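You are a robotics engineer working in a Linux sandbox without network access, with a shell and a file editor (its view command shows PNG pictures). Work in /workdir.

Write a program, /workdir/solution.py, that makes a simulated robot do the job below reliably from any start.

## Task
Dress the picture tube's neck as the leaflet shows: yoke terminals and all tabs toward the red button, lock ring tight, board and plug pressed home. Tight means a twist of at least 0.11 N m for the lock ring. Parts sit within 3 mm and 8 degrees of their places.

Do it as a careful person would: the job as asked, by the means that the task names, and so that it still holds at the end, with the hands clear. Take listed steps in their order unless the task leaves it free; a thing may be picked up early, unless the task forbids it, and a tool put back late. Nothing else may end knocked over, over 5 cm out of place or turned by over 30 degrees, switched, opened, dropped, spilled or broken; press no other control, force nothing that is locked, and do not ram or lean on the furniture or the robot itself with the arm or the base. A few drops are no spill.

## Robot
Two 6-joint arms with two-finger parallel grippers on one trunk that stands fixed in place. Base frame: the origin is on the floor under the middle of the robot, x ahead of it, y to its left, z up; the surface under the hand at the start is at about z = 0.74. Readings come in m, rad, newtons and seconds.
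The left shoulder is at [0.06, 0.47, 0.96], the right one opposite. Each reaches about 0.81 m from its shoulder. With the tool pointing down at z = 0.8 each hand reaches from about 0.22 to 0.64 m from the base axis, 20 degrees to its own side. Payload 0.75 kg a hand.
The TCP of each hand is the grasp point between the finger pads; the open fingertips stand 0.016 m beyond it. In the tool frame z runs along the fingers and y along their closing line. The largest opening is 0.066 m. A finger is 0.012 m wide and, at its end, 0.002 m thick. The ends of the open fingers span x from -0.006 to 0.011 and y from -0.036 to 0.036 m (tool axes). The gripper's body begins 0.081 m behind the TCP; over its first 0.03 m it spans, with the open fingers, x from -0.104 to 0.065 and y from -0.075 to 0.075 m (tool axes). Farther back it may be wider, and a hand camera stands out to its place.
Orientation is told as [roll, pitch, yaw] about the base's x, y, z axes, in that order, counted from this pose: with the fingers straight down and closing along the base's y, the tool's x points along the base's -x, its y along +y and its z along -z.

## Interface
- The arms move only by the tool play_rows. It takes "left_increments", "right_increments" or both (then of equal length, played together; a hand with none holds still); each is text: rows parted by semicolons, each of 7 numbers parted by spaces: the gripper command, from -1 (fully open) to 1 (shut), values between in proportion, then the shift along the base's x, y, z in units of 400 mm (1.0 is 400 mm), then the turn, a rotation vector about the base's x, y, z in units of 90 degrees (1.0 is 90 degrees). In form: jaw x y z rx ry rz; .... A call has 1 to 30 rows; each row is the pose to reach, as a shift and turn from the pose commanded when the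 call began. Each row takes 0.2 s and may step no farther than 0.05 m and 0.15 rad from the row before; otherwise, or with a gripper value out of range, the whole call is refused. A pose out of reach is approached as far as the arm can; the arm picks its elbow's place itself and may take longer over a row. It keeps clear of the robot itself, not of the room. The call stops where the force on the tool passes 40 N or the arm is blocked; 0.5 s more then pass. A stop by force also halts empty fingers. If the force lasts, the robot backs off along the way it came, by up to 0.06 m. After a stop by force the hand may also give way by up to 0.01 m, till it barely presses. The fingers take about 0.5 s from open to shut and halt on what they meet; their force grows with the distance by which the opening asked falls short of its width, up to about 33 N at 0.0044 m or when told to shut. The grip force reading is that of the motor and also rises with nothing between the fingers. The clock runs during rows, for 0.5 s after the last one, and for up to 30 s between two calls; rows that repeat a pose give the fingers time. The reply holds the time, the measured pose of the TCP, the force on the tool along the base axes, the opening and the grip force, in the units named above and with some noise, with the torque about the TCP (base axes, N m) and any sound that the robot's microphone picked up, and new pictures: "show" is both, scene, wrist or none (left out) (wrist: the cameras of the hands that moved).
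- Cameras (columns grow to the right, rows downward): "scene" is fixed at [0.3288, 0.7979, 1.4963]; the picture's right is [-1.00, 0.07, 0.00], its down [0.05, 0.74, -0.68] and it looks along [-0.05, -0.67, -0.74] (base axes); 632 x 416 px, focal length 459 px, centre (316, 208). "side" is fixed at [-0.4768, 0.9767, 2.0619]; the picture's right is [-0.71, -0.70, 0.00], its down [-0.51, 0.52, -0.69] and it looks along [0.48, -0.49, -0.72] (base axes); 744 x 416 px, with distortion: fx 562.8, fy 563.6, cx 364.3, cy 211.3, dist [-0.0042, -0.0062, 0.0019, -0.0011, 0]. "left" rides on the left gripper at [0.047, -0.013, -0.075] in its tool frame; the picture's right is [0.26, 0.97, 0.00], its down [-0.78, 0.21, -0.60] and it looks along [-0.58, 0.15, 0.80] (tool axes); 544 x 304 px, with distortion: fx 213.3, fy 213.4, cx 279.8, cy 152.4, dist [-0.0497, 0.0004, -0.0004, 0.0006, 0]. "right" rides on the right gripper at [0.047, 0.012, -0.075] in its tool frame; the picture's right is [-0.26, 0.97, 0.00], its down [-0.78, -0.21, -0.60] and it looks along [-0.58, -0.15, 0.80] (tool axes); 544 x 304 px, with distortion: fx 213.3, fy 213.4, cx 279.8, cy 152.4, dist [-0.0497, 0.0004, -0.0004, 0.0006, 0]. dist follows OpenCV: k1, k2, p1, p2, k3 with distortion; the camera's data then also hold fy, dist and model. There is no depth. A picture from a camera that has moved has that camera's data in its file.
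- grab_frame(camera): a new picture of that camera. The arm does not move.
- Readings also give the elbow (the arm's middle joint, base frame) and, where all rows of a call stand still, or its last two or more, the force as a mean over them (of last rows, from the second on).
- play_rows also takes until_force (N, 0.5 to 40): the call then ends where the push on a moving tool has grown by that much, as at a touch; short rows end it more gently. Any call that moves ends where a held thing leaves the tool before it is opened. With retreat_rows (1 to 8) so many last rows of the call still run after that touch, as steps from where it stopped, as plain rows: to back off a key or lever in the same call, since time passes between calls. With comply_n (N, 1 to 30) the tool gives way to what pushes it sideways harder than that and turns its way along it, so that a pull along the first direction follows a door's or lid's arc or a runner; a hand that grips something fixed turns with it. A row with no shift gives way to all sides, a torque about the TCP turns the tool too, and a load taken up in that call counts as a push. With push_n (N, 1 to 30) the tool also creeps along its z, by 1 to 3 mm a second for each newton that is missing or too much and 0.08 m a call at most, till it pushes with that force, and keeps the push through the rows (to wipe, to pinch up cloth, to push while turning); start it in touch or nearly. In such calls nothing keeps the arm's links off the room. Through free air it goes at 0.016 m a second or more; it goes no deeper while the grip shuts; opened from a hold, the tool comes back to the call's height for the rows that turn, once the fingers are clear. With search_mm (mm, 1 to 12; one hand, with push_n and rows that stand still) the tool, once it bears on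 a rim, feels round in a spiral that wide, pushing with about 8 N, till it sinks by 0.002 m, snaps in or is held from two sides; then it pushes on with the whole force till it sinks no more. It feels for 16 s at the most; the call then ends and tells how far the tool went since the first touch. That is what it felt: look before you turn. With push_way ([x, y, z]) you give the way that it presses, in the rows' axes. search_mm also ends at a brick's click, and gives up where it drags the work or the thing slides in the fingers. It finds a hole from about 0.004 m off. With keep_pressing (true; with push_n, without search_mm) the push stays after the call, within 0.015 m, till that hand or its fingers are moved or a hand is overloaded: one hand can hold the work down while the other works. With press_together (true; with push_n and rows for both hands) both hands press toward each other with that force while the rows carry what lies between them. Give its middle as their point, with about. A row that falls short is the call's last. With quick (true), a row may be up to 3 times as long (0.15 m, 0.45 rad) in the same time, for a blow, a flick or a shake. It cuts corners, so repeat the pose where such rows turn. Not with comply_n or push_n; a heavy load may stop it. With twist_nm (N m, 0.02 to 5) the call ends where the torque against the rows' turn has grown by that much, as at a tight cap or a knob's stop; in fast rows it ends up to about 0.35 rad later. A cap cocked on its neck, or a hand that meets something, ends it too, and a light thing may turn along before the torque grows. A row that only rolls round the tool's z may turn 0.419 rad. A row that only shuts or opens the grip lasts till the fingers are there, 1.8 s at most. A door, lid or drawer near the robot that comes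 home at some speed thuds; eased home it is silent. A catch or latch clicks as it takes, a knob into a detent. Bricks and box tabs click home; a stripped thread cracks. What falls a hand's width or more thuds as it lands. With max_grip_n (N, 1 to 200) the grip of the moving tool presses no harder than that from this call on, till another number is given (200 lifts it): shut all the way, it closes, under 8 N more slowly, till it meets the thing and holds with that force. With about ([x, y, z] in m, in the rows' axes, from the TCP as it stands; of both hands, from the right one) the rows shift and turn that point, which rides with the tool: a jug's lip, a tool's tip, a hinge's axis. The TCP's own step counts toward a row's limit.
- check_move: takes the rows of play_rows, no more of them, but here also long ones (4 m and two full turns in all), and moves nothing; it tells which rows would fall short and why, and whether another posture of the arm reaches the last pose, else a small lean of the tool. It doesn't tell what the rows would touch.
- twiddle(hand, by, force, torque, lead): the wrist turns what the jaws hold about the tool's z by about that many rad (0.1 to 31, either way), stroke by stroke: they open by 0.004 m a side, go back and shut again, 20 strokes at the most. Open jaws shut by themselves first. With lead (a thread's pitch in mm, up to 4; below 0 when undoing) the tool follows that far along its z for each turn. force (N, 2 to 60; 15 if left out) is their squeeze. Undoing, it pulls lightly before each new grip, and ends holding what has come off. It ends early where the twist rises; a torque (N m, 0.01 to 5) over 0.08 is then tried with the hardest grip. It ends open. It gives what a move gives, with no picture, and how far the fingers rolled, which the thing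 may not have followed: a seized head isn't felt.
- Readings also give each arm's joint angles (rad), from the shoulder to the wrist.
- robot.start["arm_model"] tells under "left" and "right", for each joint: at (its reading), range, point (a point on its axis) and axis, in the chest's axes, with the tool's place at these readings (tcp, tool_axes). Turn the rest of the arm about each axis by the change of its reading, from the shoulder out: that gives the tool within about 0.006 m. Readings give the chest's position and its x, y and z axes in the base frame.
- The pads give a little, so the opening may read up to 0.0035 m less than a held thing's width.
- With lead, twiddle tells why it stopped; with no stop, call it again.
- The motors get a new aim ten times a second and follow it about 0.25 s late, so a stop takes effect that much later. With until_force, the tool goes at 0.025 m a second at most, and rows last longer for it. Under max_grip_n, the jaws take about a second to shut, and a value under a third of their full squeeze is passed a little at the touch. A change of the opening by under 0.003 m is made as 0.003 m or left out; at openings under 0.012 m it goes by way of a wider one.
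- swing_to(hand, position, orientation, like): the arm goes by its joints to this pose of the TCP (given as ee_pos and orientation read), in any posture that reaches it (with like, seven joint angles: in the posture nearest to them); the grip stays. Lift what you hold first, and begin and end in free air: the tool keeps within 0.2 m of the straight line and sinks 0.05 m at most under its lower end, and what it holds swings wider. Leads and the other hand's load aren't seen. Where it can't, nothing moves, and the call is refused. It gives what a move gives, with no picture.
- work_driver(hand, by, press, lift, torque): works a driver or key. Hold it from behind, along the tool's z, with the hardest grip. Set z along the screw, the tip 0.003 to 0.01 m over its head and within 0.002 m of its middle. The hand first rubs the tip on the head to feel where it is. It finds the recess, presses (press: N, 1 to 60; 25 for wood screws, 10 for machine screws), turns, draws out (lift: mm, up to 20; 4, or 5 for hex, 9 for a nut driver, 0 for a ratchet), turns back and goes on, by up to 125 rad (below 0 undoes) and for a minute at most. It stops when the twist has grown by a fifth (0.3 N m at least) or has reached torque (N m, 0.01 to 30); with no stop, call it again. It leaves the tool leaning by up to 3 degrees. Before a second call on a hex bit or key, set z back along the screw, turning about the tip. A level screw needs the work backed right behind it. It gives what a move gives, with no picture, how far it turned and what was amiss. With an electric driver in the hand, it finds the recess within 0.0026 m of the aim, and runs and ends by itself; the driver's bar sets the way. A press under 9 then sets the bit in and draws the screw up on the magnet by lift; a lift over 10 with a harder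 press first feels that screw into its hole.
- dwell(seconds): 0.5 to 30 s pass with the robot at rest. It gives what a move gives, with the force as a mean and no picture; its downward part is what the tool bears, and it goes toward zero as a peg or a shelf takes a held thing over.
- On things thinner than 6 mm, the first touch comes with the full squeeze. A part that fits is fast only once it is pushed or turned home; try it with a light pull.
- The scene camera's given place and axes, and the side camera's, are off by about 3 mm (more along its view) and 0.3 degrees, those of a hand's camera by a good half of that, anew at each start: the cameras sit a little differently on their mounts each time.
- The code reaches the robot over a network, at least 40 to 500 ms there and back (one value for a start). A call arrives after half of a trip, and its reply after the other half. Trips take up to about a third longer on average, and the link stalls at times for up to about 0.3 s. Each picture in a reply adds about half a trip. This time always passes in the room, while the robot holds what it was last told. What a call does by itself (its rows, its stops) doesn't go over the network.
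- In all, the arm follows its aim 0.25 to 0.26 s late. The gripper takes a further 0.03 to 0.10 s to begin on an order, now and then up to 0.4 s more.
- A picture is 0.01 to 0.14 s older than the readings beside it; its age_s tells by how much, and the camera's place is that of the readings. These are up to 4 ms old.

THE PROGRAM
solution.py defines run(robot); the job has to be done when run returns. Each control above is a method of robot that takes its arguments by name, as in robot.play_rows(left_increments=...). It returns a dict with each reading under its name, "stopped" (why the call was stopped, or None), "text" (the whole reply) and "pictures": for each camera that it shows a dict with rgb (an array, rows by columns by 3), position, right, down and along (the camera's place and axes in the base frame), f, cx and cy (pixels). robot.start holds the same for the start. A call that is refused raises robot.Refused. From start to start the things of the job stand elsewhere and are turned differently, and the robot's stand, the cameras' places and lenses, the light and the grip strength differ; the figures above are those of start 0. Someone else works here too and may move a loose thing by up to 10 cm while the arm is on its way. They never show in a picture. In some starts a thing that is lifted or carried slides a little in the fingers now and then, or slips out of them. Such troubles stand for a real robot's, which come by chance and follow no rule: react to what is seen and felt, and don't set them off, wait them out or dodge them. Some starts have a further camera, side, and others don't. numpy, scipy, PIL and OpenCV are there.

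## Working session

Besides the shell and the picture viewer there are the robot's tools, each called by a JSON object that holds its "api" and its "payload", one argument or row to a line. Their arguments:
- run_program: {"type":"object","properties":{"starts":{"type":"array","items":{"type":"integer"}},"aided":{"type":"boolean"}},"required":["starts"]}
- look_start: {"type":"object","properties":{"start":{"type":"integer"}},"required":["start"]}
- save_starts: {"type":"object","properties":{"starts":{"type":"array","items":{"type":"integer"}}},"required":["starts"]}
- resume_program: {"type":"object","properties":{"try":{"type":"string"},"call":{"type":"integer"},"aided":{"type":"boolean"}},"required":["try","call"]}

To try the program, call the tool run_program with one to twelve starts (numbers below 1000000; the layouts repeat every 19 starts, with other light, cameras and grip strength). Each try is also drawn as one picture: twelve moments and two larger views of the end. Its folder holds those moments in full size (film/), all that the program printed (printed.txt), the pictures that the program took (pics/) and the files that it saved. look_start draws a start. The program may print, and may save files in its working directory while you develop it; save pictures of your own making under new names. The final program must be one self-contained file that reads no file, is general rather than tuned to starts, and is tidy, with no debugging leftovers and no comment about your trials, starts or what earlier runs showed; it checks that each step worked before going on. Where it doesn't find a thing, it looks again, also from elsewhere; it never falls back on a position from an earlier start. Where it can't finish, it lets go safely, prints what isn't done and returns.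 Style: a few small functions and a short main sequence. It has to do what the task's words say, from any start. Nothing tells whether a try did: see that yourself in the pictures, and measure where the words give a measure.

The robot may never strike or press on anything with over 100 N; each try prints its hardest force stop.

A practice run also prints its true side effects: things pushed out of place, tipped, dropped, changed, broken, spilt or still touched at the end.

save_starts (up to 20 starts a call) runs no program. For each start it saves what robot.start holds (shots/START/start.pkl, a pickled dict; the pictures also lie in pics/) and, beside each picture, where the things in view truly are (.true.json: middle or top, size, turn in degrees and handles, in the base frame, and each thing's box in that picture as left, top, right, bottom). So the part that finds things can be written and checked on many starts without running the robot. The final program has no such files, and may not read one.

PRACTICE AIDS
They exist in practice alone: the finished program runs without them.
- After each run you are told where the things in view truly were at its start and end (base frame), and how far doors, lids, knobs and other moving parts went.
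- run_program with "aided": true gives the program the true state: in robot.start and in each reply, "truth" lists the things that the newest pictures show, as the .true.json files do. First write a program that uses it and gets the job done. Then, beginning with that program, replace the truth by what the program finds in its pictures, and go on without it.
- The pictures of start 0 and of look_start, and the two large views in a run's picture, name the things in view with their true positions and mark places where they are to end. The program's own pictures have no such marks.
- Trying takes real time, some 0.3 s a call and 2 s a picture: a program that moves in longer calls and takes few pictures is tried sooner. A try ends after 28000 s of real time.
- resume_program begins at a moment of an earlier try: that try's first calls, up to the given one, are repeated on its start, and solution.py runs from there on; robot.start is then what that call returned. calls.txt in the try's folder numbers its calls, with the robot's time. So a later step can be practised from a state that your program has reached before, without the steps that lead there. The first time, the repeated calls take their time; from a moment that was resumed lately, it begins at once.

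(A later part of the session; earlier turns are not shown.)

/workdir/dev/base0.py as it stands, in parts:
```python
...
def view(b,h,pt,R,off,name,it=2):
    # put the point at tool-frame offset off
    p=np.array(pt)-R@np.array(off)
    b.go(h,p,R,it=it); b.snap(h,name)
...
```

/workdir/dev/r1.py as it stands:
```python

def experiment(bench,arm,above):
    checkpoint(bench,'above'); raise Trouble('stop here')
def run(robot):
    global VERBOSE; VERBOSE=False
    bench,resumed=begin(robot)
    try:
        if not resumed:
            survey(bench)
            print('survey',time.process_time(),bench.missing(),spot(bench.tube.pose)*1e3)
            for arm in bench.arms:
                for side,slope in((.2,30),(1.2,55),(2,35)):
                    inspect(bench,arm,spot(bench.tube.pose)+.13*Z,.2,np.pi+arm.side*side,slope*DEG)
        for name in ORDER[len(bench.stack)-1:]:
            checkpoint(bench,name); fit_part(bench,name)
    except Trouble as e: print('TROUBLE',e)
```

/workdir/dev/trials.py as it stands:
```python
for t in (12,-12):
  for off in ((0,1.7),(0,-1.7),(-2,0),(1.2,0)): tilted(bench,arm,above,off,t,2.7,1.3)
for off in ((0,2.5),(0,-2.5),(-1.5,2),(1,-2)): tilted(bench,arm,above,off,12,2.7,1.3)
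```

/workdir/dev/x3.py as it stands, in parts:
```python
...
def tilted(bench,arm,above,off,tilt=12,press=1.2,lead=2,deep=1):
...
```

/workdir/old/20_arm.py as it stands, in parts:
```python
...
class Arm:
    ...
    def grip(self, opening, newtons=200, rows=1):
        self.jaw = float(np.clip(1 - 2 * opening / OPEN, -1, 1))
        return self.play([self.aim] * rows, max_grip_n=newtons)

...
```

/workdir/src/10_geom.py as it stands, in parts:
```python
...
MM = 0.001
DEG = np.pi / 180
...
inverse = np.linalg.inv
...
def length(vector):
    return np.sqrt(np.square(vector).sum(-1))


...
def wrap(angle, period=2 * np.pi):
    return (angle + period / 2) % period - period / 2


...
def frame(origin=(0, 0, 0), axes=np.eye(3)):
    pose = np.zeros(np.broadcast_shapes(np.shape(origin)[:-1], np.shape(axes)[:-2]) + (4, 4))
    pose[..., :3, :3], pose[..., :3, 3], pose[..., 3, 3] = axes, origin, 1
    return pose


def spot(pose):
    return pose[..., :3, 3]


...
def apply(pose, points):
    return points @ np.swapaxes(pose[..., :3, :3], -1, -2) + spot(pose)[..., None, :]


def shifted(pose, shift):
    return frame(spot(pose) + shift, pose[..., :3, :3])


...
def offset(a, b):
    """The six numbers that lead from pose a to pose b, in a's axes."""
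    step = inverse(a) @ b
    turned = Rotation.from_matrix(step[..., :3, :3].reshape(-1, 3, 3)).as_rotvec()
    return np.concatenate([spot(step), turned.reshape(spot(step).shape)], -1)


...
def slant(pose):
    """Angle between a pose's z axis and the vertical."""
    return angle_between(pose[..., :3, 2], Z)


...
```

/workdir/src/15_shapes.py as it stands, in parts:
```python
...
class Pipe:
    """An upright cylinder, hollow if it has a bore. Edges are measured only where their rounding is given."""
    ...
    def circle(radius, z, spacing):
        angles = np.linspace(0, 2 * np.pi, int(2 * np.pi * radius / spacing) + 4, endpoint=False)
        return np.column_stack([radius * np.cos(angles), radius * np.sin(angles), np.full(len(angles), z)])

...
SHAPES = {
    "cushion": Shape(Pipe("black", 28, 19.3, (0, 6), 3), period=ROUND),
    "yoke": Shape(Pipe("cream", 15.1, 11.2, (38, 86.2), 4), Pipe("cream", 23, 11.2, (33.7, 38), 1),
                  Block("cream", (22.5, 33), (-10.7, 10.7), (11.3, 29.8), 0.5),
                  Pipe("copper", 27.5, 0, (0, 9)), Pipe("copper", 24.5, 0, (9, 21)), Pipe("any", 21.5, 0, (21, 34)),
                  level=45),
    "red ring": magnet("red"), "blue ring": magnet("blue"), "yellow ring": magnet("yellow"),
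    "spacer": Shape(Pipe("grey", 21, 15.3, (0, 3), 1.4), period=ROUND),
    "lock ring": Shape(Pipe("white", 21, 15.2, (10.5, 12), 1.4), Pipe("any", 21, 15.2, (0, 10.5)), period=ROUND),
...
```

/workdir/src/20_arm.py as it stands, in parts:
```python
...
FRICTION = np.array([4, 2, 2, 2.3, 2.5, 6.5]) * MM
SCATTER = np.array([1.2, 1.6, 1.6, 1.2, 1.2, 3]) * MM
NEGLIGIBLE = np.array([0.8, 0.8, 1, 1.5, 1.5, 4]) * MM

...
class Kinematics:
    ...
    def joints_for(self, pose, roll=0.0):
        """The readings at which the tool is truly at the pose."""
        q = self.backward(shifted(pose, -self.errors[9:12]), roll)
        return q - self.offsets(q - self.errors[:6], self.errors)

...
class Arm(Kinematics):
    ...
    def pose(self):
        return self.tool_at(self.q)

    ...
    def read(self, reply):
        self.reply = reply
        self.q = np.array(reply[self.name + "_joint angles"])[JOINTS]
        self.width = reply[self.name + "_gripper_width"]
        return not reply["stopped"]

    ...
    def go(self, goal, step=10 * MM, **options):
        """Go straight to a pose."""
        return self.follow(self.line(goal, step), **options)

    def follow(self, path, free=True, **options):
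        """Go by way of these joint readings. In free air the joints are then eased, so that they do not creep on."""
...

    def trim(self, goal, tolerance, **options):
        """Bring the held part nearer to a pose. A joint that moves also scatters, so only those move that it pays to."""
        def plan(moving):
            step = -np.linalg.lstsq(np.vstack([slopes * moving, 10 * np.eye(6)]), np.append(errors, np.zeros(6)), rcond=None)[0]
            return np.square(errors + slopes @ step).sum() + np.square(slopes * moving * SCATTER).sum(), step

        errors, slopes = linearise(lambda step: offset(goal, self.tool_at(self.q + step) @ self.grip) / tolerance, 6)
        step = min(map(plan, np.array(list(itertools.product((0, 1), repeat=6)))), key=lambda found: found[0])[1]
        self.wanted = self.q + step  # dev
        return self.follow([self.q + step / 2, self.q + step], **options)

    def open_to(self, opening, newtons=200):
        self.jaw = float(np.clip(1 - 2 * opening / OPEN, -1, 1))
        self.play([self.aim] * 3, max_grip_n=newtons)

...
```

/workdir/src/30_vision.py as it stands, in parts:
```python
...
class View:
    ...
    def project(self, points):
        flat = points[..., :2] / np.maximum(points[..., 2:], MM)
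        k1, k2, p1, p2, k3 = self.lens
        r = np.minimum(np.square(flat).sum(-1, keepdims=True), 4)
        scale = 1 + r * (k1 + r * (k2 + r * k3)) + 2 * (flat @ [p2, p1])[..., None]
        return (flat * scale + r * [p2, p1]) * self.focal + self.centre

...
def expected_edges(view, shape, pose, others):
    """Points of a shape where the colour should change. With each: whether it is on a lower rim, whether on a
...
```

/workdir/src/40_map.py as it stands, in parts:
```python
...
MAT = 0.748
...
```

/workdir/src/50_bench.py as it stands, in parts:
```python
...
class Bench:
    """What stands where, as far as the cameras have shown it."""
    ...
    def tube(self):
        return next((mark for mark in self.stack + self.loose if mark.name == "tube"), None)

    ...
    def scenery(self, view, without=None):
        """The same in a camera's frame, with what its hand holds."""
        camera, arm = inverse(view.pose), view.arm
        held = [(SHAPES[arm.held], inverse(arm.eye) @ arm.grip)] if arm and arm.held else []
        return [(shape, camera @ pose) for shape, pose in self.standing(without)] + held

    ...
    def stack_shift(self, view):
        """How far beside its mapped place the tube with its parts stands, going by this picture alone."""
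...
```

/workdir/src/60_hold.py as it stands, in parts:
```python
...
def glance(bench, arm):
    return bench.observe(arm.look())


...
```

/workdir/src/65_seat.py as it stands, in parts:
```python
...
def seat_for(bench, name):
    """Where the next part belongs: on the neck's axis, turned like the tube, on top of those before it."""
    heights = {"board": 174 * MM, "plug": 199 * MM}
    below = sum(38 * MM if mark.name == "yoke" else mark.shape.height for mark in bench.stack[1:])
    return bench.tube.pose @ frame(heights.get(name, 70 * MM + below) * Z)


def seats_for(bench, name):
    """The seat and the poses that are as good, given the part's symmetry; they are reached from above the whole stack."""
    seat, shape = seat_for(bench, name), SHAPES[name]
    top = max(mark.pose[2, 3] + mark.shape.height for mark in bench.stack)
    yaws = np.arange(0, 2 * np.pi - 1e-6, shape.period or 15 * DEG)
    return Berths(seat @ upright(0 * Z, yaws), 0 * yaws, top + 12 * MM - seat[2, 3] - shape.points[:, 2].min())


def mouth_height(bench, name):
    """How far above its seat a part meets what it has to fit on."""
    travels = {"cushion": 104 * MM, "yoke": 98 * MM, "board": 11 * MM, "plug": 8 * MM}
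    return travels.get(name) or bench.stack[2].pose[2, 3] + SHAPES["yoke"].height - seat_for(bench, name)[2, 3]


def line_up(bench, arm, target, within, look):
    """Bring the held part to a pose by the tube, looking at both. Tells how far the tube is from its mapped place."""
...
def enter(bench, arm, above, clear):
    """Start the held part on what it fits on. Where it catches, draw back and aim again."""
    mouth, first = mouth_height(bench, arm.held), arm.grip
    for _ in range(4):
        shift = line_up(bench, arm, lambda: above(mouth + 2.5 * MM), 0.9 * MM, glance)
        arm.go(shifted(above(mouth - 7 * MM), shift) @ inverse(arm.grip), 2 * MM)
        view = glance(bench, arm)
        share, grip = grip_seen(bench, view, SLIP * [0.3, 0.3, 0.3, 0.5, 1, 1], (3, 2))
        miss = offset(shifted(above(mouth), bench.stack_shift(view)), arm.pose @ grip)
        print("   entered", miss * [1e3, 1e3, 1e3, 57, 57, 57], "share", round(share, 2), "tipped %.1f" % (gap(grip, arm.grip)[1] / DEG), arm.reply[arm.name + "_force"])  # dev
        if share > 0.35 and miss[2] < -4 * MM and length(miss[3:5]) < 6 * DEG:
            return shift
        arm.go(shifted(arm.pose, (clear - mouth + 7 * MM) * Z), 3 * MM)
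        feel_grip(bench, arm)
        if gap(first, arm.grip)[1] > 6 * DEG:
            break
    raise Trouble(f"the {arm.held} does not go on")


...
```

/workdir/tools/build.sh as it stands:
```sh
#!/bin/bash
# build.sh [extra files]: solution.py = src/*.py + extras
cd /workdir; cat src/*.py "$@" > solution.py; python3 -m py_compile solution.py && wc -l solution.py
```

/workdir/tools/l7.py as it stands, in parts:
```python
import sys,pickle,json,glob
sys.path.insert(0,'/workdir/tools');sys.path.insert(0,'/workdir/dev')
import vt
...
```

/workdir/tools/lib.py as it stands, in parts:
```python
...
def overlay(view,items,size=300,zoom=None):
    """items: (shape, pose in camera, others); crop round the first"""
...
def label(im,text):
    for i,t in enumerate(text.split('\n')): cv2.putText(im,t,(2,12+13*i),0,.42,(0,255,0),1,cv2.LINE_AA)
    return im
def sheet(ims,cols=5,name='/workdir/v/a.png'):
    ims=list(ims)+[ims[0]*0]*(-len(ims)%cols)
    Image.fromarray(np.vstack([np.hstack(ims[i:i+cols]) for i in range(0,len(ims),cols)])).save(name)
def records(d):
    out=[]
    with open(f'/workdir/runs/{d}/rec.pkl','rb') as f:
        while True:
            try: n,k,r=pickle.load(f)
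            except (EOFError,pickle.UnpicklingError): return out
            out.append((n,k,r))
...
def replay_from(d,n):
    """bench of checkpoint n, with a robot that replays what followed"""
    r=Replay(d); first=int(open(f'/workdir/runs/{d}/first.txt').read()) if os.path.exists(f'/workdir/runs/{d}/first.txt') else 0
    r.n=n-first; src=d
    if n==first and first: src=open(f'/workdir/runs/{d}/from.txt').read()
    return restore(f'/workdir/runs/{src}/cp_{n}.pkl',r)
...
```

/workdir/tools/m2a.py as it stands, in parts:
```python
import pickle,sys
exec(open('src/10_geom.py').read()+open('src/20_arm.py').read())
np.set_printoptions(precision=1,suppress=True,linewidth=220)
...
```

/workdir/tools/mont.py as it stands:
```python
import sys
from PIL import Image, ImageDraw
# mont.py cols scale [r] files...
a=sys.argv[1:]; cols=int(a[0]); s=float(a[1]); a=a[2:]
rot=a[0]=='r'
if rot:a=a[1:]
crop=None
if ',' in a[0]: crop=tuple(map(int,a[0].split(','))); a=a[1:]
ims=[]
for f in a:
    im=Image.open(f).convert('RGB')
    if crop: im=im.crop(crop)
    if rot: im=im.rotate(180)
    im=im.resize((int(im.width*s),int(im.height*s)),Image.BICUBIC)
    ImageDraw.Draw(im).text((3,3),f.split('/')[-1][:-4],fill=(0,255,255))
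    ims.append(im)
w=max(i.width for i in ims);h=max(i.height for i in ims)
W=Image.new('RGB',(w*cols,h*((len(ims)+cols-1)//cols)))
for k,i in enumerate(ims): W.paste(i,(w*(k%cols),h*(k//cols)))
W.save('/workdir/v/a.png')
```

```bash
cd /workdir/tools; cat > /tmp/d.py <<'E'
import sys; sys.path.insert(0,'/workdir/tools')
from lib import *
import lib; lib.VERBOSE=False
exec(open('/workdir/dev/x3.py').read(),lib.__dict__)
b=replay_from('030_start4',343); arm=b.arms[0]; ims=[]
_ob=Bench.observe
def observe(bench,v):
    r=_ob(bench,v); sc=bench.scenery(v); y=bench.stack[2]
    ims.append(label(overlay(v,[(*sc[-1],sc[:-1]),(y.shape,inverse(v.pose)@y.pose,bench.scenery(v,y))],500),str(bench.robot.n)))
    return r
Bench.observe=observe
seats=seats_for(b,'spacer')
def above(h): return shifted(b.seat,spot(seat_for(b,'spacer'))-spot(b.seat)+h*Z)
lib.checkpoint=lambda *a:0
line_up(b,arm,lambda:above(seats.rise-6*MM),1.5*MM,feel_grip)
for off in ((0,1.7),(0,-1.7),(-2,0),(1.2,0)): lib.tilted(b,arm,above,off,12,2.7,1.3)
print([ (m.name,(spot(m.pose)-spot(b.tube.pose))*1e3,offset(b.tube.pose,m.pose)[3:]/DEG) for m in b.stack],b.tube.pose[:3,2])
sheet([ims[i] for i in (2,3,7,11,14,15)],3)
E
python3 /tmp/d.py | tail -1
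```

```text
[('tube', array([0., 0., 0.]), array([ 0., -0.,  0.])), ('cushion', array([-1.96,  0.25, 68.46]), array([  1.06,  -0.29, 135.37])), ('yoke', array([-0.21, -0.07, 76.81]), array([-0.02,  0.35, -1.97])), ('red ring', array([ -0.25,   0.13, 113.29]), array([ 1.67,  3.18, -2.4 ])), ('red ring', array([ -0.88,  -0.04, 117.71]), array([ 0.86,  1.43, -1.02])), ('spacer', array([  0.52,  -0.68, 121.13]), array([ 2.26,  0.53, 12.71])), ('blue ring', array([ -0.61,  -0.35, 125.33]), array([ 0.34, -2.43, -0.09])), ('blue ring', array([ -0.96,  -0.6 , 128.71]), array([2.42, 0.06, 1.94]))] [-0. -0.  1.]
```

View /workdir/v/a.png

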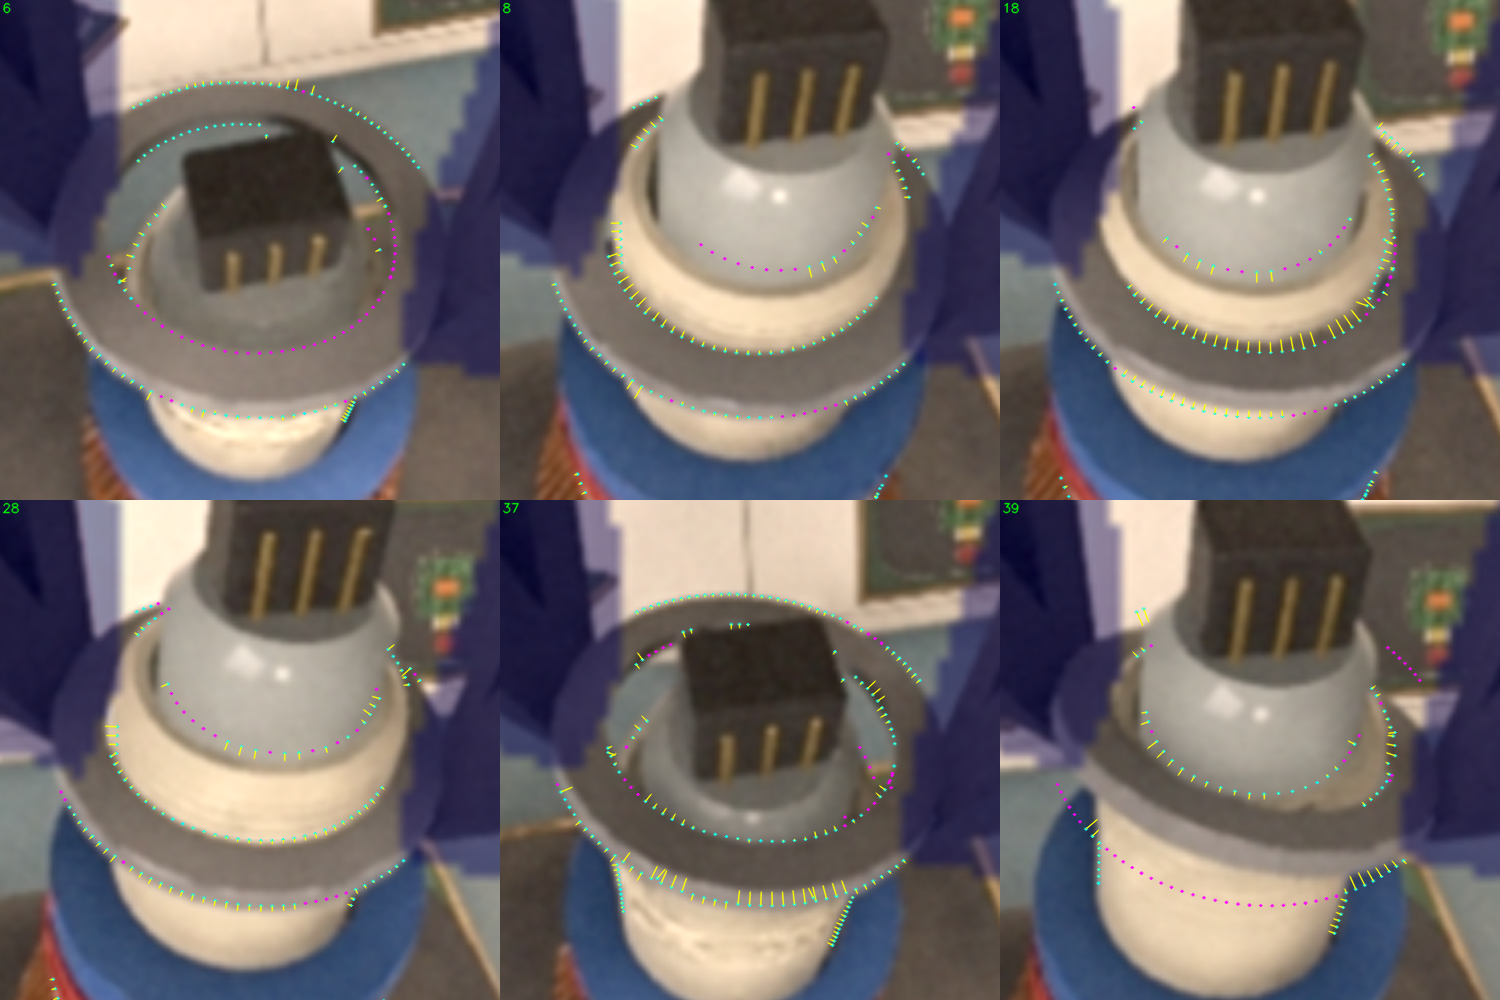

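```bash
cd /workdir; cat >> dev/x3.py <<'E'
def bias(bench,arm,above,count=14):
    mouth=mouth_height(bench,arm.held); rng=np.random.default_rng(1); E=[]
    for i in range(count):
        arm.go(shifted(above(mouth+5*MM),rng.uniform(-1.5,1.5,3)*MM)@inverse(arm.grip))
        shift=bench.stack_shift(glance(bench,arm)); T=bench.robot.last['truth']; T=T['things'] if isinstance(T,dict) else T
        est=spot(arm.pose@arm.grip@frame(SHAPES[arm.held].height/2*Z))-spot(bench.tube.pose)
        t=min(T,key=lambda t:length(np.array(t['centre'])-est-[.375,.2,MAT]))
        E.append(np.r_[est-(np.array(t['centre'])-[.375,.2,MAT]),shift]*1e3)
    print(t,'\n',np.array(E),'\nmean',np.mean(E,0),'tilt',slant(arm.pose@arm.grip)/DEG,'tool y',arm.pose[:3,1])
E
cat > dev/trials.py <<'E'
bias(bench,arm,above)
E
tools/build.sh dev/rec.py dev/x3.py
```

```text
1589 solution.py
```

{"api": "resume_program", "payload": {
  "try": "028_start4",
  "call": 343,
  "aided": true
}}

```text
start 4: the program ran to its end; ended at 554 s after 29 calls; force stops 0; side effects: pt ring5 is still touched; picture: runs/031_start4/film.png
truly, at the start (base frame, m): rubber cushion middle [0.285, 0.36, 0.759], turned -90.0 degrees; deflection yoke middle [0.426, 0.416, 0.791], turned 31.0 degrees; magnet ring middle [0.365, -0.11, 0.758], turned -90.0 degrees; magnet ring middle [0.29, 0.44, 0.758], turned 90.0 degrees; spacer ring middle [0.37, 0.515, 0.757], turned -90.0 degrees; magnet ring middle [0.28, -0.035, 0.758], turned -90.0 degrees; magnet ring middle [0.28, 0.515, 0.758], turned -90.0 degrees; spacer ring middle [0.285, 0.04, 0.757], turned -90.0 degrees; magnet ring middle [0.29, -0.11, 0.758], turned 90.0 degrees; magnet ring middle [0.365, -0.035, 0.758], turned -90.0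 degrees; lock ring middle [0.37, 0.04, 0.754], turned -90.0 degrees; neck board middle [0.437, 0.005, 0.76], turned 132.0 degrees; spark gap plug middle [0.38, -0.143, 0.754], turned -82.0 degrees; picture tube middle [0.375, 0.2, 0.841], turned -90.0 degrees; tube job board middle [0.44, 0.2, 0.752], turned -90.0 degrees; tube leaflet middle [0.601, 0.2, 0.881], turned -90.0 degrees
truly, at the end (base frame, m): rubber cushion middle [0.375, 0.201, 0.821], turned -133.0 degrees; deflection yoke middle [0.373, 0.2, 0.867], turned -93.0 degrees; magnet ring middle [0.37, 0.2, 0.868], turned -93.0 degrees; magnet ring middle [0.371, 0.201, 0.864], turned -95.0 degrees; magnet ring middle [0.37, 0.199, 0.875], turned -89.0 degrees; magnet ring middle [0.37, 0.199, 0.879], turned -89.0 degrees; spacer ring middle [0.374, 0.199, 0.918], turned 96.0 degrees; magnet ring middle [0.29, -0.11, 0.758], turned 90.0 degrees; magnet ring middle [0.365, -0.035, 0.758], turned -90.0 degrees; lock ring middle [0.37, 0.04, 0.754], turned -90.0 degrees; neck board middle [0.437, 0.005, 0.76], turned 132.0 degrees; spark gap plug middle [0.38, -0.143, 0.754], turned -82.0 degrees; picture tube middle [0.375, 0.2, 0.841], turned -90.0 degrees; tube job board middle [0.44, 0.2, 0.752], turned -90.0 degrees; tube leaflet middle [0.601, 0.2, 0.881], turned -90.0 degrees; pocket torch middle [0.285, -0.485, 0.787], turned -86.0 degrees
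   grip [0.79 0.62] [ 0. -0.  0.  0.  0. -0.] 0.04
   miss [-0.48 -0.57 -0.29 -0.22  0.15 -0.21] shift [-0.07  0.16  0.29]
== checkpoint 344 above cpu 1
{'name': 'spacer ring', 'centre': [0.374, 0.199, 0.918], 'size': [0.041, 0.041, 0.003], 'yaw': 96.0, 'tilt': 0, 'foot_top_z': [0.916, 0.919]} 
 [[-0.94 -0.56  0.02  0.28  0.29  0.08]
 [-1.44  0.26  0.74  0.02  0.28  0.2 ]
 [-1.76 -0.39  0.08 -0.04  0.23  0.19]
 [-2.11 -0.12  0.78  0.1   0.24  0.19]
 [-2.01 -0.08  0.05  0.03  0.36 -0.14]
 [-1.74 -0.16  0.81  0.45  0.28  0.27]
 [-1.44 -0.56  0.67  0.12  0.42 -0.  ]
 [-2.02 -0.08  0.29  0.04  0.47  0.06]
 [-1.24  0.28  0.23  0.2   0.38  0.18]
 [-1.97  0.07  0.65 -0.07  0.3   0.01]
 [-1.89  0.21  0.65  0.41  0.45  0.35]
 [-1.54 -0.38  0.58  0.17  0.16  0.31]
 [-1.41 -0.11  0.66  0.28  0.36  0.44]
 [-1.23  0.15  0.45  0.14  0.26  0.1 ]] 
mean [-1.62 -0.1   0.48  0.15  0.32  0.16] tilt 0.335072269175483 tool y [ 0.48  0.88 -0.03]
```

```bash
cd /workdir/tools; cat > /tmp/d.py <<'E'
import sys; sys.path.insert(0,'/workdir/tools')
from lib import *
import lib; lib.VERBOSE=False
exec(open('/workdir/dev/x3.py').read(),lib.__dict__)
def wire(view,items,size=750,half=62,mid=None):
    c=view.project(apply(items[0][1],items[0][0].points)); mid=(c.min(0)+c.max(0))/2; k=size/2/half
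    M=np.array([[-k,0,size/2+k*mid[0]],[0,-k,size/2+k*mid[1]]])
    im=cv2.warpAffine((255*np.clip(view.image[...,:3]/235,0,1)**.75).astype(np.uint8),M,(size,size),flags=cv2.INTER_CUBIC)
    for (shape,pose,others),col in zip(items,[(255,0,0),(0,200,0),(0,0,255)]):
        for p in expected_edges(view,shape,pose,others)[3]: cv2.circle(im,tuple((M@[*p,1]*4).astype(int)),5,col,-1,cv2.LINE_AA,2)
    return im
b=replay_from('031_start4',343); arm=b.arms[0]; ims=[]
_ob=Bench.observe
def observe(bench,v):
    r=_ob(bench,v); sc=bench.scenery(v); y=bench.stack[2]; t=bench.tube
    ims.append(wire(v,[(*sc[-1],sc[:-1]),(y.shape,inverse(v.pose)@y.pose,bench.scenery(v,y)),(t.shape,inverse(v.pose)@t.pose,bench.scenery(v,t))]))
    return r
Bench.observe=observe
seats=seats_for(b,'spacer')
def above(h): return shifted(b.seat,spot(seat_for(b,'spacer'))-spot(b.seat)+h*Z)
line_up(b,arm,lambda:above(seats.rise-6*MM),1.5*MM,feel_grip)
arm.go(arm.pose); glance(b,arm)
print(arm.errors*1e3, spot(arm.eye)*1e3, spot(arm.grip)*1e3)
sheet(ims,2)
E
python3 /tmp/d.py | tail -1
```

```text
[ -6.76 -12.25   0.63  29.83  21.75  31.02   1.33  -0.42  -1.48   4.56   0.62  -3.81   0.68   0.36   3.87  -1.84   1.94   1.06] [ 44.8  -11.23 -72.58] [ 3.35  0.07 11.39]
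```

View /workdir/v/a.png

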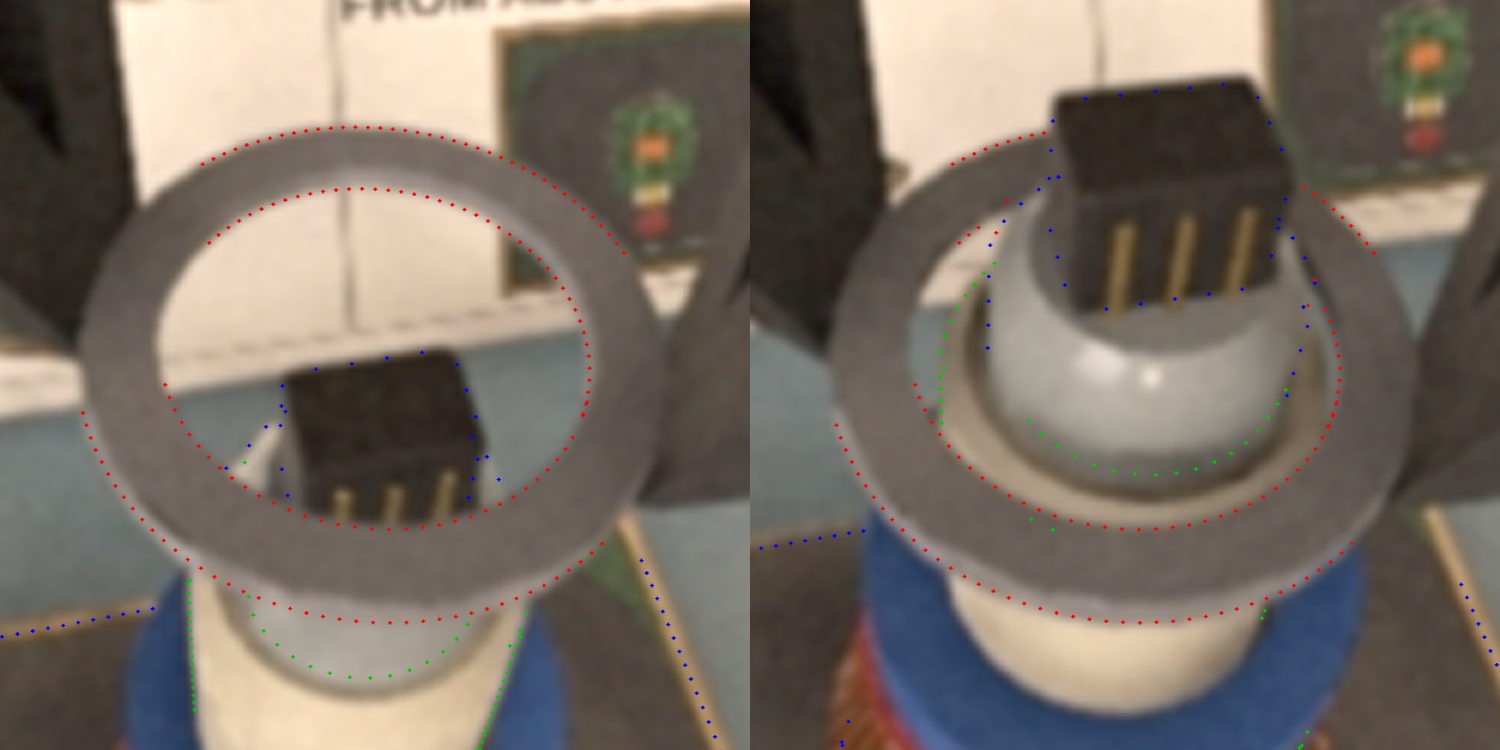

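```bash
cd /workdir
python3 - <<'E'
s=open('src/15_shapes.py').read()
s=s.replace('Pipe("cream", 15.1, 11.2, (38, 86.2), 4), Pipe("cream", 23, 11.2, (33.7, 38), 1)','Pipe("cream", 15.1, 0, (38, 86.2), 4), Pipe("cream", 23, 0, (33.7, 38), 1)')
s=s.replace('Pipe("grey", 21, 15.3, (0, 3), 1.4)','Pipe("grey", 21.2, 15.5, (0, 3), 1.4)')
open('src/15_shapes.py','w').write(s)
s=open('src/20_arm.py').read()
a=s.index('    def trim(self'); b=s.index('    def open_to')
s=s[:a]+'''    def wiggle(self, goal, calls=2, radius=1.5 * MM):
        """Creep straight to a pose while the wrist goes round in small circles, so that a tight fit finds its way in."""
        ends = self.q + wrap(self.joints_for(goal, self.q[3]) - self.q)
        for path in np.split(np.linspace(self.q, ends, 24 * calls), calls):
            phase = np.arange(24) * np.pi / 3
            size = radius / self.hand * np.minimum(np.minimum(np.arange(1, 25), np.arange(23, -1, -1)) / 2, 1)
            path[:, 3] += size * np.sin(phase) / np.sin(path[:, 4])
            path[:, 4] += size * np.cos(phase)
            self.follow(path)

'''+s[b:]
s=s.replace('SCATTER = np.array([1.2, 1.6, 1.6, 1.2, 1.2, 3]) * MM\n','')
open('src/20_arm.py','w').write(s)
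s=open('src/65_seat.py').read()
s=s.replace('''lambda: above(mouth + 2.5 * MM), 0.9 * MM, glance)
        arm.go(shifted(above(mouth - 7 * MM), shift) @ inverse(arm.grip), 2 * MM)''','''lambda: above(mouth + 2 * MM), 0.9 * MM, glance)
        arm.wiggle(shifted(above(mouth - 6.5 * MM), shift) @ inverse(arm.grip))''')
open('src/65_seat.py','w').write(s)
E
tools/build.sh dev/rec.py dev/r1.py; echo "026_start4 316" > dev/resume.txt
```

```text
1538 solution.py
```

{"api": "run_program", "payload": {
  "starts": [3,4],
  "aided": true
}}

```text
start 3: the program ran to its end; ended at 126 s after 74 calls; force stops 0; side effects: pt cushion is still touched; picture: runs/032_start3/film.png
truly, at the start (base frame, m): rubber cushion middle [0.285, 0.16, 0.759], turned -90.0 degrees; deflection yoke middle [0.41, 0.233, 0.791], turned -5.0 degrees; magnet ring middle [0.365, -0.31, 0.758], turned -90.0 degrees; magnet ring middle [0.29, 0.24, 0.758], turned 90.0 degrees; spacer ring middle [0.37, 0.315, 0.757], turned -90.0 degrees; magnet ring middle [0.28, -0.235, 0.758], turned -90.0 degrees; magnet ring middle [0.28, 0.315, 0.758], turned -90.0 degrees; spacer ring middle [0.285, -0.16, 0.757], turned -90.0 degrees; magnet ring middle [0.29, -0.31, 0.758], turned 90.0 degrees; magnet ring middle [0.365, -0.235, 0.758], turned -90.0 degrees; lock ring middle [0.253, -0.091, 0.754], turned -146.0 degrees; neck board middle [0.428, -0.135, 0.76], turned -94.0 degrees; spark gap plug middle [0.356, -0.357, 0.754], turned 158.0 degrees; picture tube middle [0.375, 0.0, 0.841], turned -90.0 degrees; tube job board middle [0.44, 0.0, 0.752], turned -90.0 degrees; tube leaflet middle [0.601, 0.0, 0.881], turned -90.0 degrees
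truly, at the end (base frame, m): rubber cushion middle [0.376, 0.001, 0.934], turned 90.0 degrees; deflection yoke middle [0.41, 0.233, 0.791], turned -5.0 degrees; magnet ring middle [0.365, -0.31, 0.758], turned -90.0 degrees; magnet ring middle [0.29, 0.24, 0.758], turned 90.0 degrees; spacer ring middle [0.37, 0.315, 0.757], turned -90.0 degrees; magnet ring middle [0.28, -0.235, 0.758], turned -90.0 degrees; magnet ring middle [0.28, 0.315, 0.758], turned -90.0 degrees; spacer ring middle [0.285, -0.16, 0.757], turned -90.0 degrees; magnet ring middle [0.29, -0.31, 0.758], turned 90.0 degrees; magnet ring middle [0.365, -0.235, 0.758], turned -90.0 degrees; lock ring middle [0.253, -0.091, 0.754], turned -146.0 degrees; neck board middle [0.428, -0.135, 0.76], turned -94.0 degrees; spark gap plug middle [0.356, -0.357, 0.754], turned 158.0 degrees; picture tube middle [0.375, 0.0, 0.841], turned -90.0 degrees; tube job board middle [0.44, 0.0, 0.752], turned -90.0 degrees; tube leaflet middle [0.601, 0.0, 0.881], turned -90.0 degrees
survey 20.124313866 [] [376.87  -2.35 748.08]
== checkpoint 53 cushion cpu 24
cushion left cost 1.31 lean 40 True [ 0.69  0.8   1.52  0.47  1.44 -2.61] cpu 26 73.7
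   mark [-0.66 -0.03 -0.47  0.87 -0.26 -0.  ] True 0.76
   mark [-0.72 -0.18  0.13  0.02 -0.04 -0.  ] True 0.7
   width 0.0482 0.055 1.3 [ 0.15  0.35 -1.58 -0.09  0.29  0.16]
  [74] STOP play_rows stopped in row 3 (left hand): the held thing left the tool; the commanded pose is now the measured one
TROUBLE the left arm was stopped: stopped in row 3 (left hand): the held thing left the tool; the commanded pose is now the measured one

start 4: the program ran to its end; ended at 282 s after 160 calls; force stops 0; side effects: none; picture: runs/032_start4/film.png
truly, at the start (base frame, m): rubber cushion middle [0.285, 0.36, 0.759], turned -90.0 degrees; deflection yoke middle [0.426, 0.416, 0.791], turned 31.0 degrees; magnet ring middle [0.365, -0.11, 0.758], turned -90.0 degrees; magnet ring middle [0.29, 0.44, 0.758], turned 90.0 degrees; spacer ring middle [0.37, 0.515, 0.757], turned -90.0 degrees; magnet ring middle [0.28, -0.035, 0.758], turned -90.0 degrees; magnet ring middle [0.28, 0.515, 0.758], turned -90.0 degrees; spacer ring middle [0.285, 0.04, 0.757], turned -90.0 degrees; magnet ring middle [0.29, -0.11, 0.758], turned 90.0 degrees; magnet ring middle [0.365, -0.035, 0.758], turned -90.0 degrees; lock ring middle [0.37, 0.04, 0.754], turned -90.0 degrees; neck board middle [0.437, 0.005, 0.76], turned 132.0 degrees; spark gap plug middle [0.38, -0.143, 0.754], turned -82.0 degrees; picture tube middle [0.375, 0.2, 0.841], turned -90.0 degrees; tube job board middle [0.44, 0.2, 0.752], turned -90.0 degrees; tube leaflet middle [0.601, 0.2, 0.881], turned -90.0 degrees
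truly, at the end (base frame, m): rubber cushion middle [0.376, 0.201, 0.821], turned 90.0 degrees; deflection yoke middle [0.373, 0.199, 0.867], turned -90.0 degrees; magnet ring middle [0.365, -0.11, 0.758], turned -90.0 degrees; magnet ring middle [0.371, 0.199, 0.864], turned -90.0 degrees; spacer ring middle [0.37, 0.515, 0.757], turned -90.0 degrees; magnet ring middle [0.28, -0.035, 0.758], turned -90.0 degrees; magnet ring middle [0.28, 0.515, 0.758], turned -90.0 degrees; spacer ring middle [0.285, 0.04, 0.757], turned -90.0 degrees; magnet ring middle [0.29, -0.11, 0.758], turned 90.0 degrees; magnet ring middle [0.365, -0.035, 0.758], turned -90.0 degrees; lock ring middle [0.37, 0.04, 0.754], turned -90.0 degrees; neck board middle [0.437, 0.005, 0.76], turned 132.0 degrees; spark gap plug middle [0.38, -0.143, 0.754], turned -82.0 degrees; picture tube middle [0.375, 0.2, 0.841], turned -90.0 degrees; tube job board middle [0.44, 0.2, 0.752], turned -90.0 degrees; tube leaflet middle [0.601, 0.2, 0.881], turned -90.0 degrees
67.7
   mark [-0.05 -0.    0.28  0.48 -0.15 -0.  ] True 0.68
   mark [-0.07 -0.14  0.03  0.04 -0.08 -0.  ] True 0.67
   width 0.0484 0.055 1.1 [ 0.1   0.12 -0.12 -0.1  -0.05  0.27]
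REFUSED swing_to it found no way there; nothing moved
   miss [ 0.33 -0.34  0.8  -0.24 -0.28  0.12] shift [-0.12  0.51  0.03]
   down [-0.5  -2.64  0.93 -0.35 -0.05  0.21] 5.0 [-1.4, 3.7, 0.1]
   seated [-0.01 -0.    0.83  0.26  0.51 -0.  ] [0.59]
== checkpoint 86 yoke cpu 29
yoke left cost 0.00 lean 8 True [ 0.14  0.23  2.11  0.02  0.66 -0.19] cpu 29 154.5
   mark [-1.2   2.19 -1.41  0.61  0.05  0.58] True 0.99
   mark [-1.18  2.54 -2.72  0.85  0.34  0.87] True 0.95
   width 0.0295 0.03 29.0 [-0.45  0.45 -0.68 -0.26 -0.18 -0.04]
   grip [0.8  0.88] [-0.09 -0.38  1.25 -0.29  0.66  0.05] 0.0295
   grip [1.06 0.91] [ 0.  0.  0. -0.  0.  0.] 0.0295
   miss [ 0.45  1.79  1.01 -0.12  0.09 -0.5 ] shift [ 0.8   1.   -0.79]
   grip [1.03 0.92] [ 0.  0.  0. -0.  0.  0.] 0.0295
   miss [ 0.41  0.11 -1.59 -0.09  0.17 -0.2 ] shift [ 0.34  1.59 -0.04]
   grip [0.98 0.87] [ 0.  0.  0. -0.  0.  0.] 0.0295
   miss [ 2.12 -0.77 -0.43 -0.19 -0.57 -0.02] shift [ 1.18  1.84 -0.38]
   miss [ 0.84  1.57  0.06  0.23 -0.07 -0.09] shift [ 0.19  0.56 -0.32]
   miss [ 1.13  0.47  0.29 -0.01 -0.23 -0.02] shift [ 0.42  1.   -0.55]
   miss [-0.64 -0.57 -0.46 -0.15  0.13 -0.01] shift [-0.19  1.04 -0.15]
   entered [ 0.36 -1.73 -4.35 -0.42  0.36  0.77] share 0.92 tipped 0.8 [-3.3, 2.6, -4.8]
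   down [-1.53  1.59  1.82  0.5   0.37  0.  ] -64.8 [4.4, -3.2, -1.3]
   seated [-0.27  0.13  0.87 -0.76  0.3   0.74] [0.97 0.92]
== checkpoint 124 red ring cpu 33
red ring left cost 0.00 lean 8 True [ 0.19  0.22  2.49 -0.12  0.55  2.85] cpu 33 217.6
   mark [ 0.08 -0.03 -0.27  0.5  -0.24 -0.06] True 0.97
   mark [ 0.07 -0.07 -0.03  0.   -0.01  0.04] True 0.95
   width 0.0434 0.045 29.2 [-0.68 -0.61  0.1   0.18 -0.16 -0.  ]
   grip [0.77 0.94] [-0.03 -0.59  0.57 -1.82 -0.37  0.05] 0.0434
   grip [0.99 0.86] [ 0.  0.  0.  0.  0. -0.] 0.0434
   miss [ 0.68  1.07  0.24  0.04 -0.07  0.31] shift [-0.23  0.26 -0.2 ]
   miss [ 0.56  0.58  0.55  0.06 -0.06  0.13] shift [-0.22  0.21 -0.13]
   entered [-0.95  0.78 -6.83  1.16  1.71  0.91] share 0.91 tipped 2.0 [0.3, -1.1, -1.5]
   down [-0.93  0.61  0.7   0.32  0.22  0.11] 6.3 [2.0, -2.2, 0.1]
   seated [-0.23  0.35  1.08  1.1   0.98  0.32] [0.81 0.8 ]
== checkpoint 160 red ring cpu 37
   direct inf ferry inf 24 38.569519107
TROUBLE no way is found to bring the red ring to the neck
```

```bash
cd /workdir; ls runs/032_start3/pics | tail -12; tail -12 runs/032_start3/calls.txt | cut -c1-200; python3 tools/mont.py 2 1.3 r $(ls runs/032_start3/pics/*left.png | tail -2) $(ls runs/032_start3/film/* | tail -2)
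```

```text
060_right.json
060_right.png
062_right.json
062_right.png
066_right.json
066_right.png
074_left.json
074_left.png
080_left.json
080_left.png
087_left.json
087_left.png
63 102.8 s play_rows
64 102.9 s grab_frame
65 105.2 s play_rows
66 106.7 s play_rows
67 109.2 s play_rows
68 112.3 s play_rows
69 112.5 s grab_frame
70 117.4 s swing_to
71 121.2 s swing_to
72 122.3 s swing_to
73 124.0 s play_rows
74 125.4 s play_rows
```

View /workdir/v/a.png

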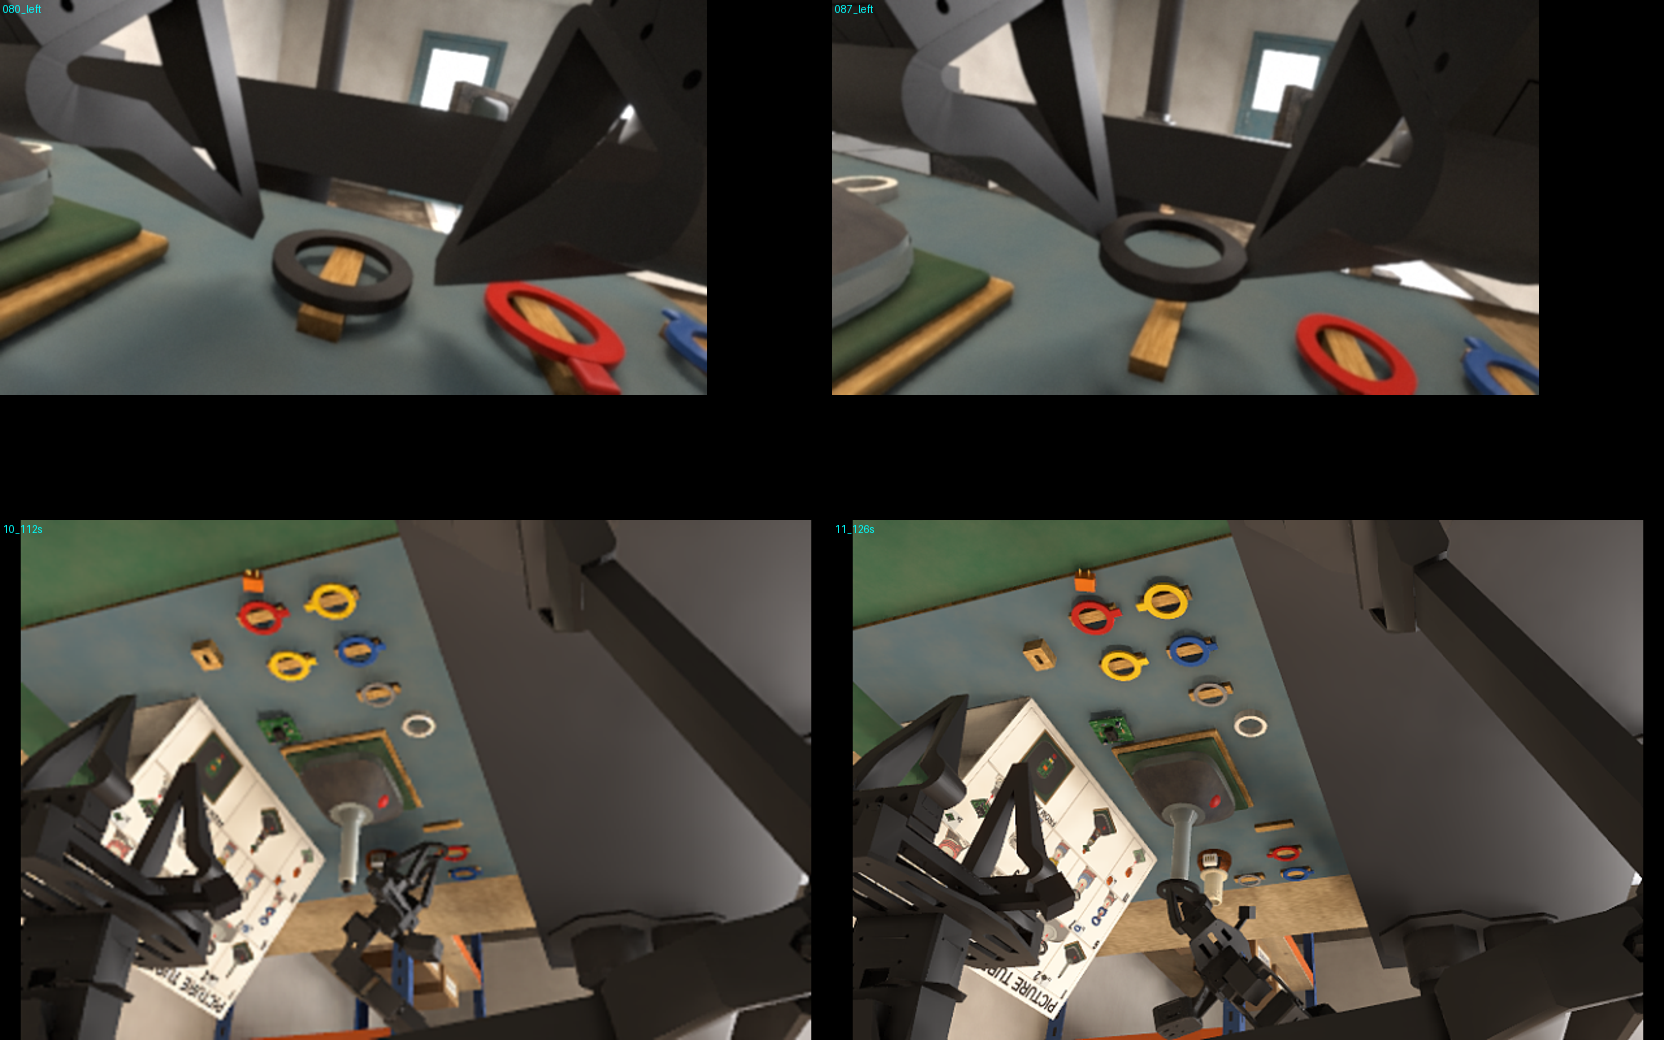

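```bash
cd /workdir/tools; cat > /tmp/d.py <<'E'
import sys; sys.path.insert(0,'/workdir/tools')
from lib import *
R=records('032_start3')
for i,(n,k,r) in enumerate(R):
    if i>=63 and isinstance(r,dict):
        T=r.get('truth'); T=T['things'] if isinstance(T,dict) else T
        print(i,n,r.get('left_ee_pos'),r.get('left_orientation'),r.get('left_gripper_width'),r.get('left_gripper_force'),r.get('left_force'),[(t['centre'],t['tilt'],t['size']) for t in T or [] if 'cushion' in t['name']])
print(R[-1][2]['text'])
E
python3 /tmp/d.py
```

```text
63 play_rows [0.3052, 0.1609, 0.7895] [-0.037, -0.738, -3.069] 0.0659 0.0 [-1.8, 1.7, -1.2] [([0.285, 0.16, 0.759], 0, [0.054, 0.054, 0.006])]
64 grab_frame None None None None None [([0.285, 0.16, 0.759], 0, [0.054, 0.054, 0.006])]
65 play_rows [0.2938, 0.1607, 0.774] [-0.017, -0.74, -3.081] 0.0659 0.2 [-1.0, 0.0, -1.6] [([0.285, 0.16, 0.759], 0, [0.054, 0.054, 0.006])]
66 play_rows [0.2929, 0.1606, 0.7753] [-0.016, -0.74, -3.079] 0.0659 0.0 [-2.7, 1.0, -0.5] [([0.285, 0.16, 0.759], 0, [0.054, 0.054, 0.006])]
67 play_rows [0.2932, 0.1607, 0.7753] [-0.016, -0.74, -3.081] 0.0482 1.3 [-0.9, 0.9, 0.1] [([0.285, 0.16, 0.759], 0, [0.054, 0.054, 0.006])]
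68 play_rows [0.3123, 0.1617, 0.814] [-0.01, -0.737, -3.084] 0.0482 1.3 [-1.5, 0.6, -1.7] [([0.304, 0.16, 0.796], 0, [0.054, 0.054, 0.006])]
69 grab_frame None None None None None [([0.304, 0.16, 0.796], 0, [0.054, 0.054, 0.006])]
70 swing_to [0.3262, 0.1507, 0.8737] [0.112, -0.622, 3.121] 0.0479 1.2 [3.4, -2.4, -3.8] [([0.321, 0.147, 0.852], 9, [0.054, 0.054, 0.006])]
71 swing_to [0.4386, 0.0666, 1.0341] [-0.188, -0.691, 0.333] 0.0479 1.3 [0.8, -0.7, -4.0] [([0.44, 0.056, 1.023], 8, [0.054, 0.054, 0.006])]
72 swing_to [0.3718, 0.0076, 0.953] [-0.005, -0.655, 0.063] 0.0479 1.4 [-2.1, 5.5, 0.2] [([0.37, -0.002, 0.941], 1, [0.054, 0.054, 0.006])]
73 play_rows [0.375, 0.0123, 0.946] [0.009, -0.651, 0.063] 0.0515 23.4 [-2.2, 5.6, -0.2] [([0.374, 0.002, 0.934], 1, [0.054, 0.054, 0.006])]
74 play_rows [0.3771, 0.0107, 0.948] [0.005, -0.661, 0.063] 0.0524 12.6 [-2.9, 5.5, -0.4] [([0.376, 0.001, 0.934], 1, [0.054, 0.054, 0.006])]
clock: 125.4
left_ee_pos: [0.3771, 0.0107, 0.948]
left_orientation: [0.005, -0.661, 0.063]
left_force: [-2.9, 5.5, -0.4]
left_ft_torque: [-0.06, -0.07, -0.03]
left_gripper_width: 0.0524
left_gripper_force: 12.6
left_joint angles: [1.176, 0.586, 0.0, 1.223, -0.679, 1.185, 1.457]
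left_elbow: [0.143, 0.2708, 1.177]
right_ee_pos: [0.2949, -0.4943, 1.108]
right_orientation: [0.0, -0.002, -0.108]
right_force: [-0.7, -0.6, 1.0]
right_ft_torque: [0.03, 0.11, 0.09]
right_gripper_width: 0.0659
right_gripper_force: 0.2
right_joint angles: [-0.103, -0.393, 0.0, 1.805, 0.0, 1.731, 0.005]
right_elbow: [-0.0, -0.464, 1.2601]
left joints allow a turn about the tool's z of: [4.363, -1.571]
chest position: [0.0001, 0.0001, 0.9599]
chest axes: [[1.0, 0.0, 0.0], [0.0, 1.0, 0.0], [0.0, 0.0, 1.0]]
stopped in row 3 (left hand): the held thing left the tool; the commanded pose is now the measured one
```

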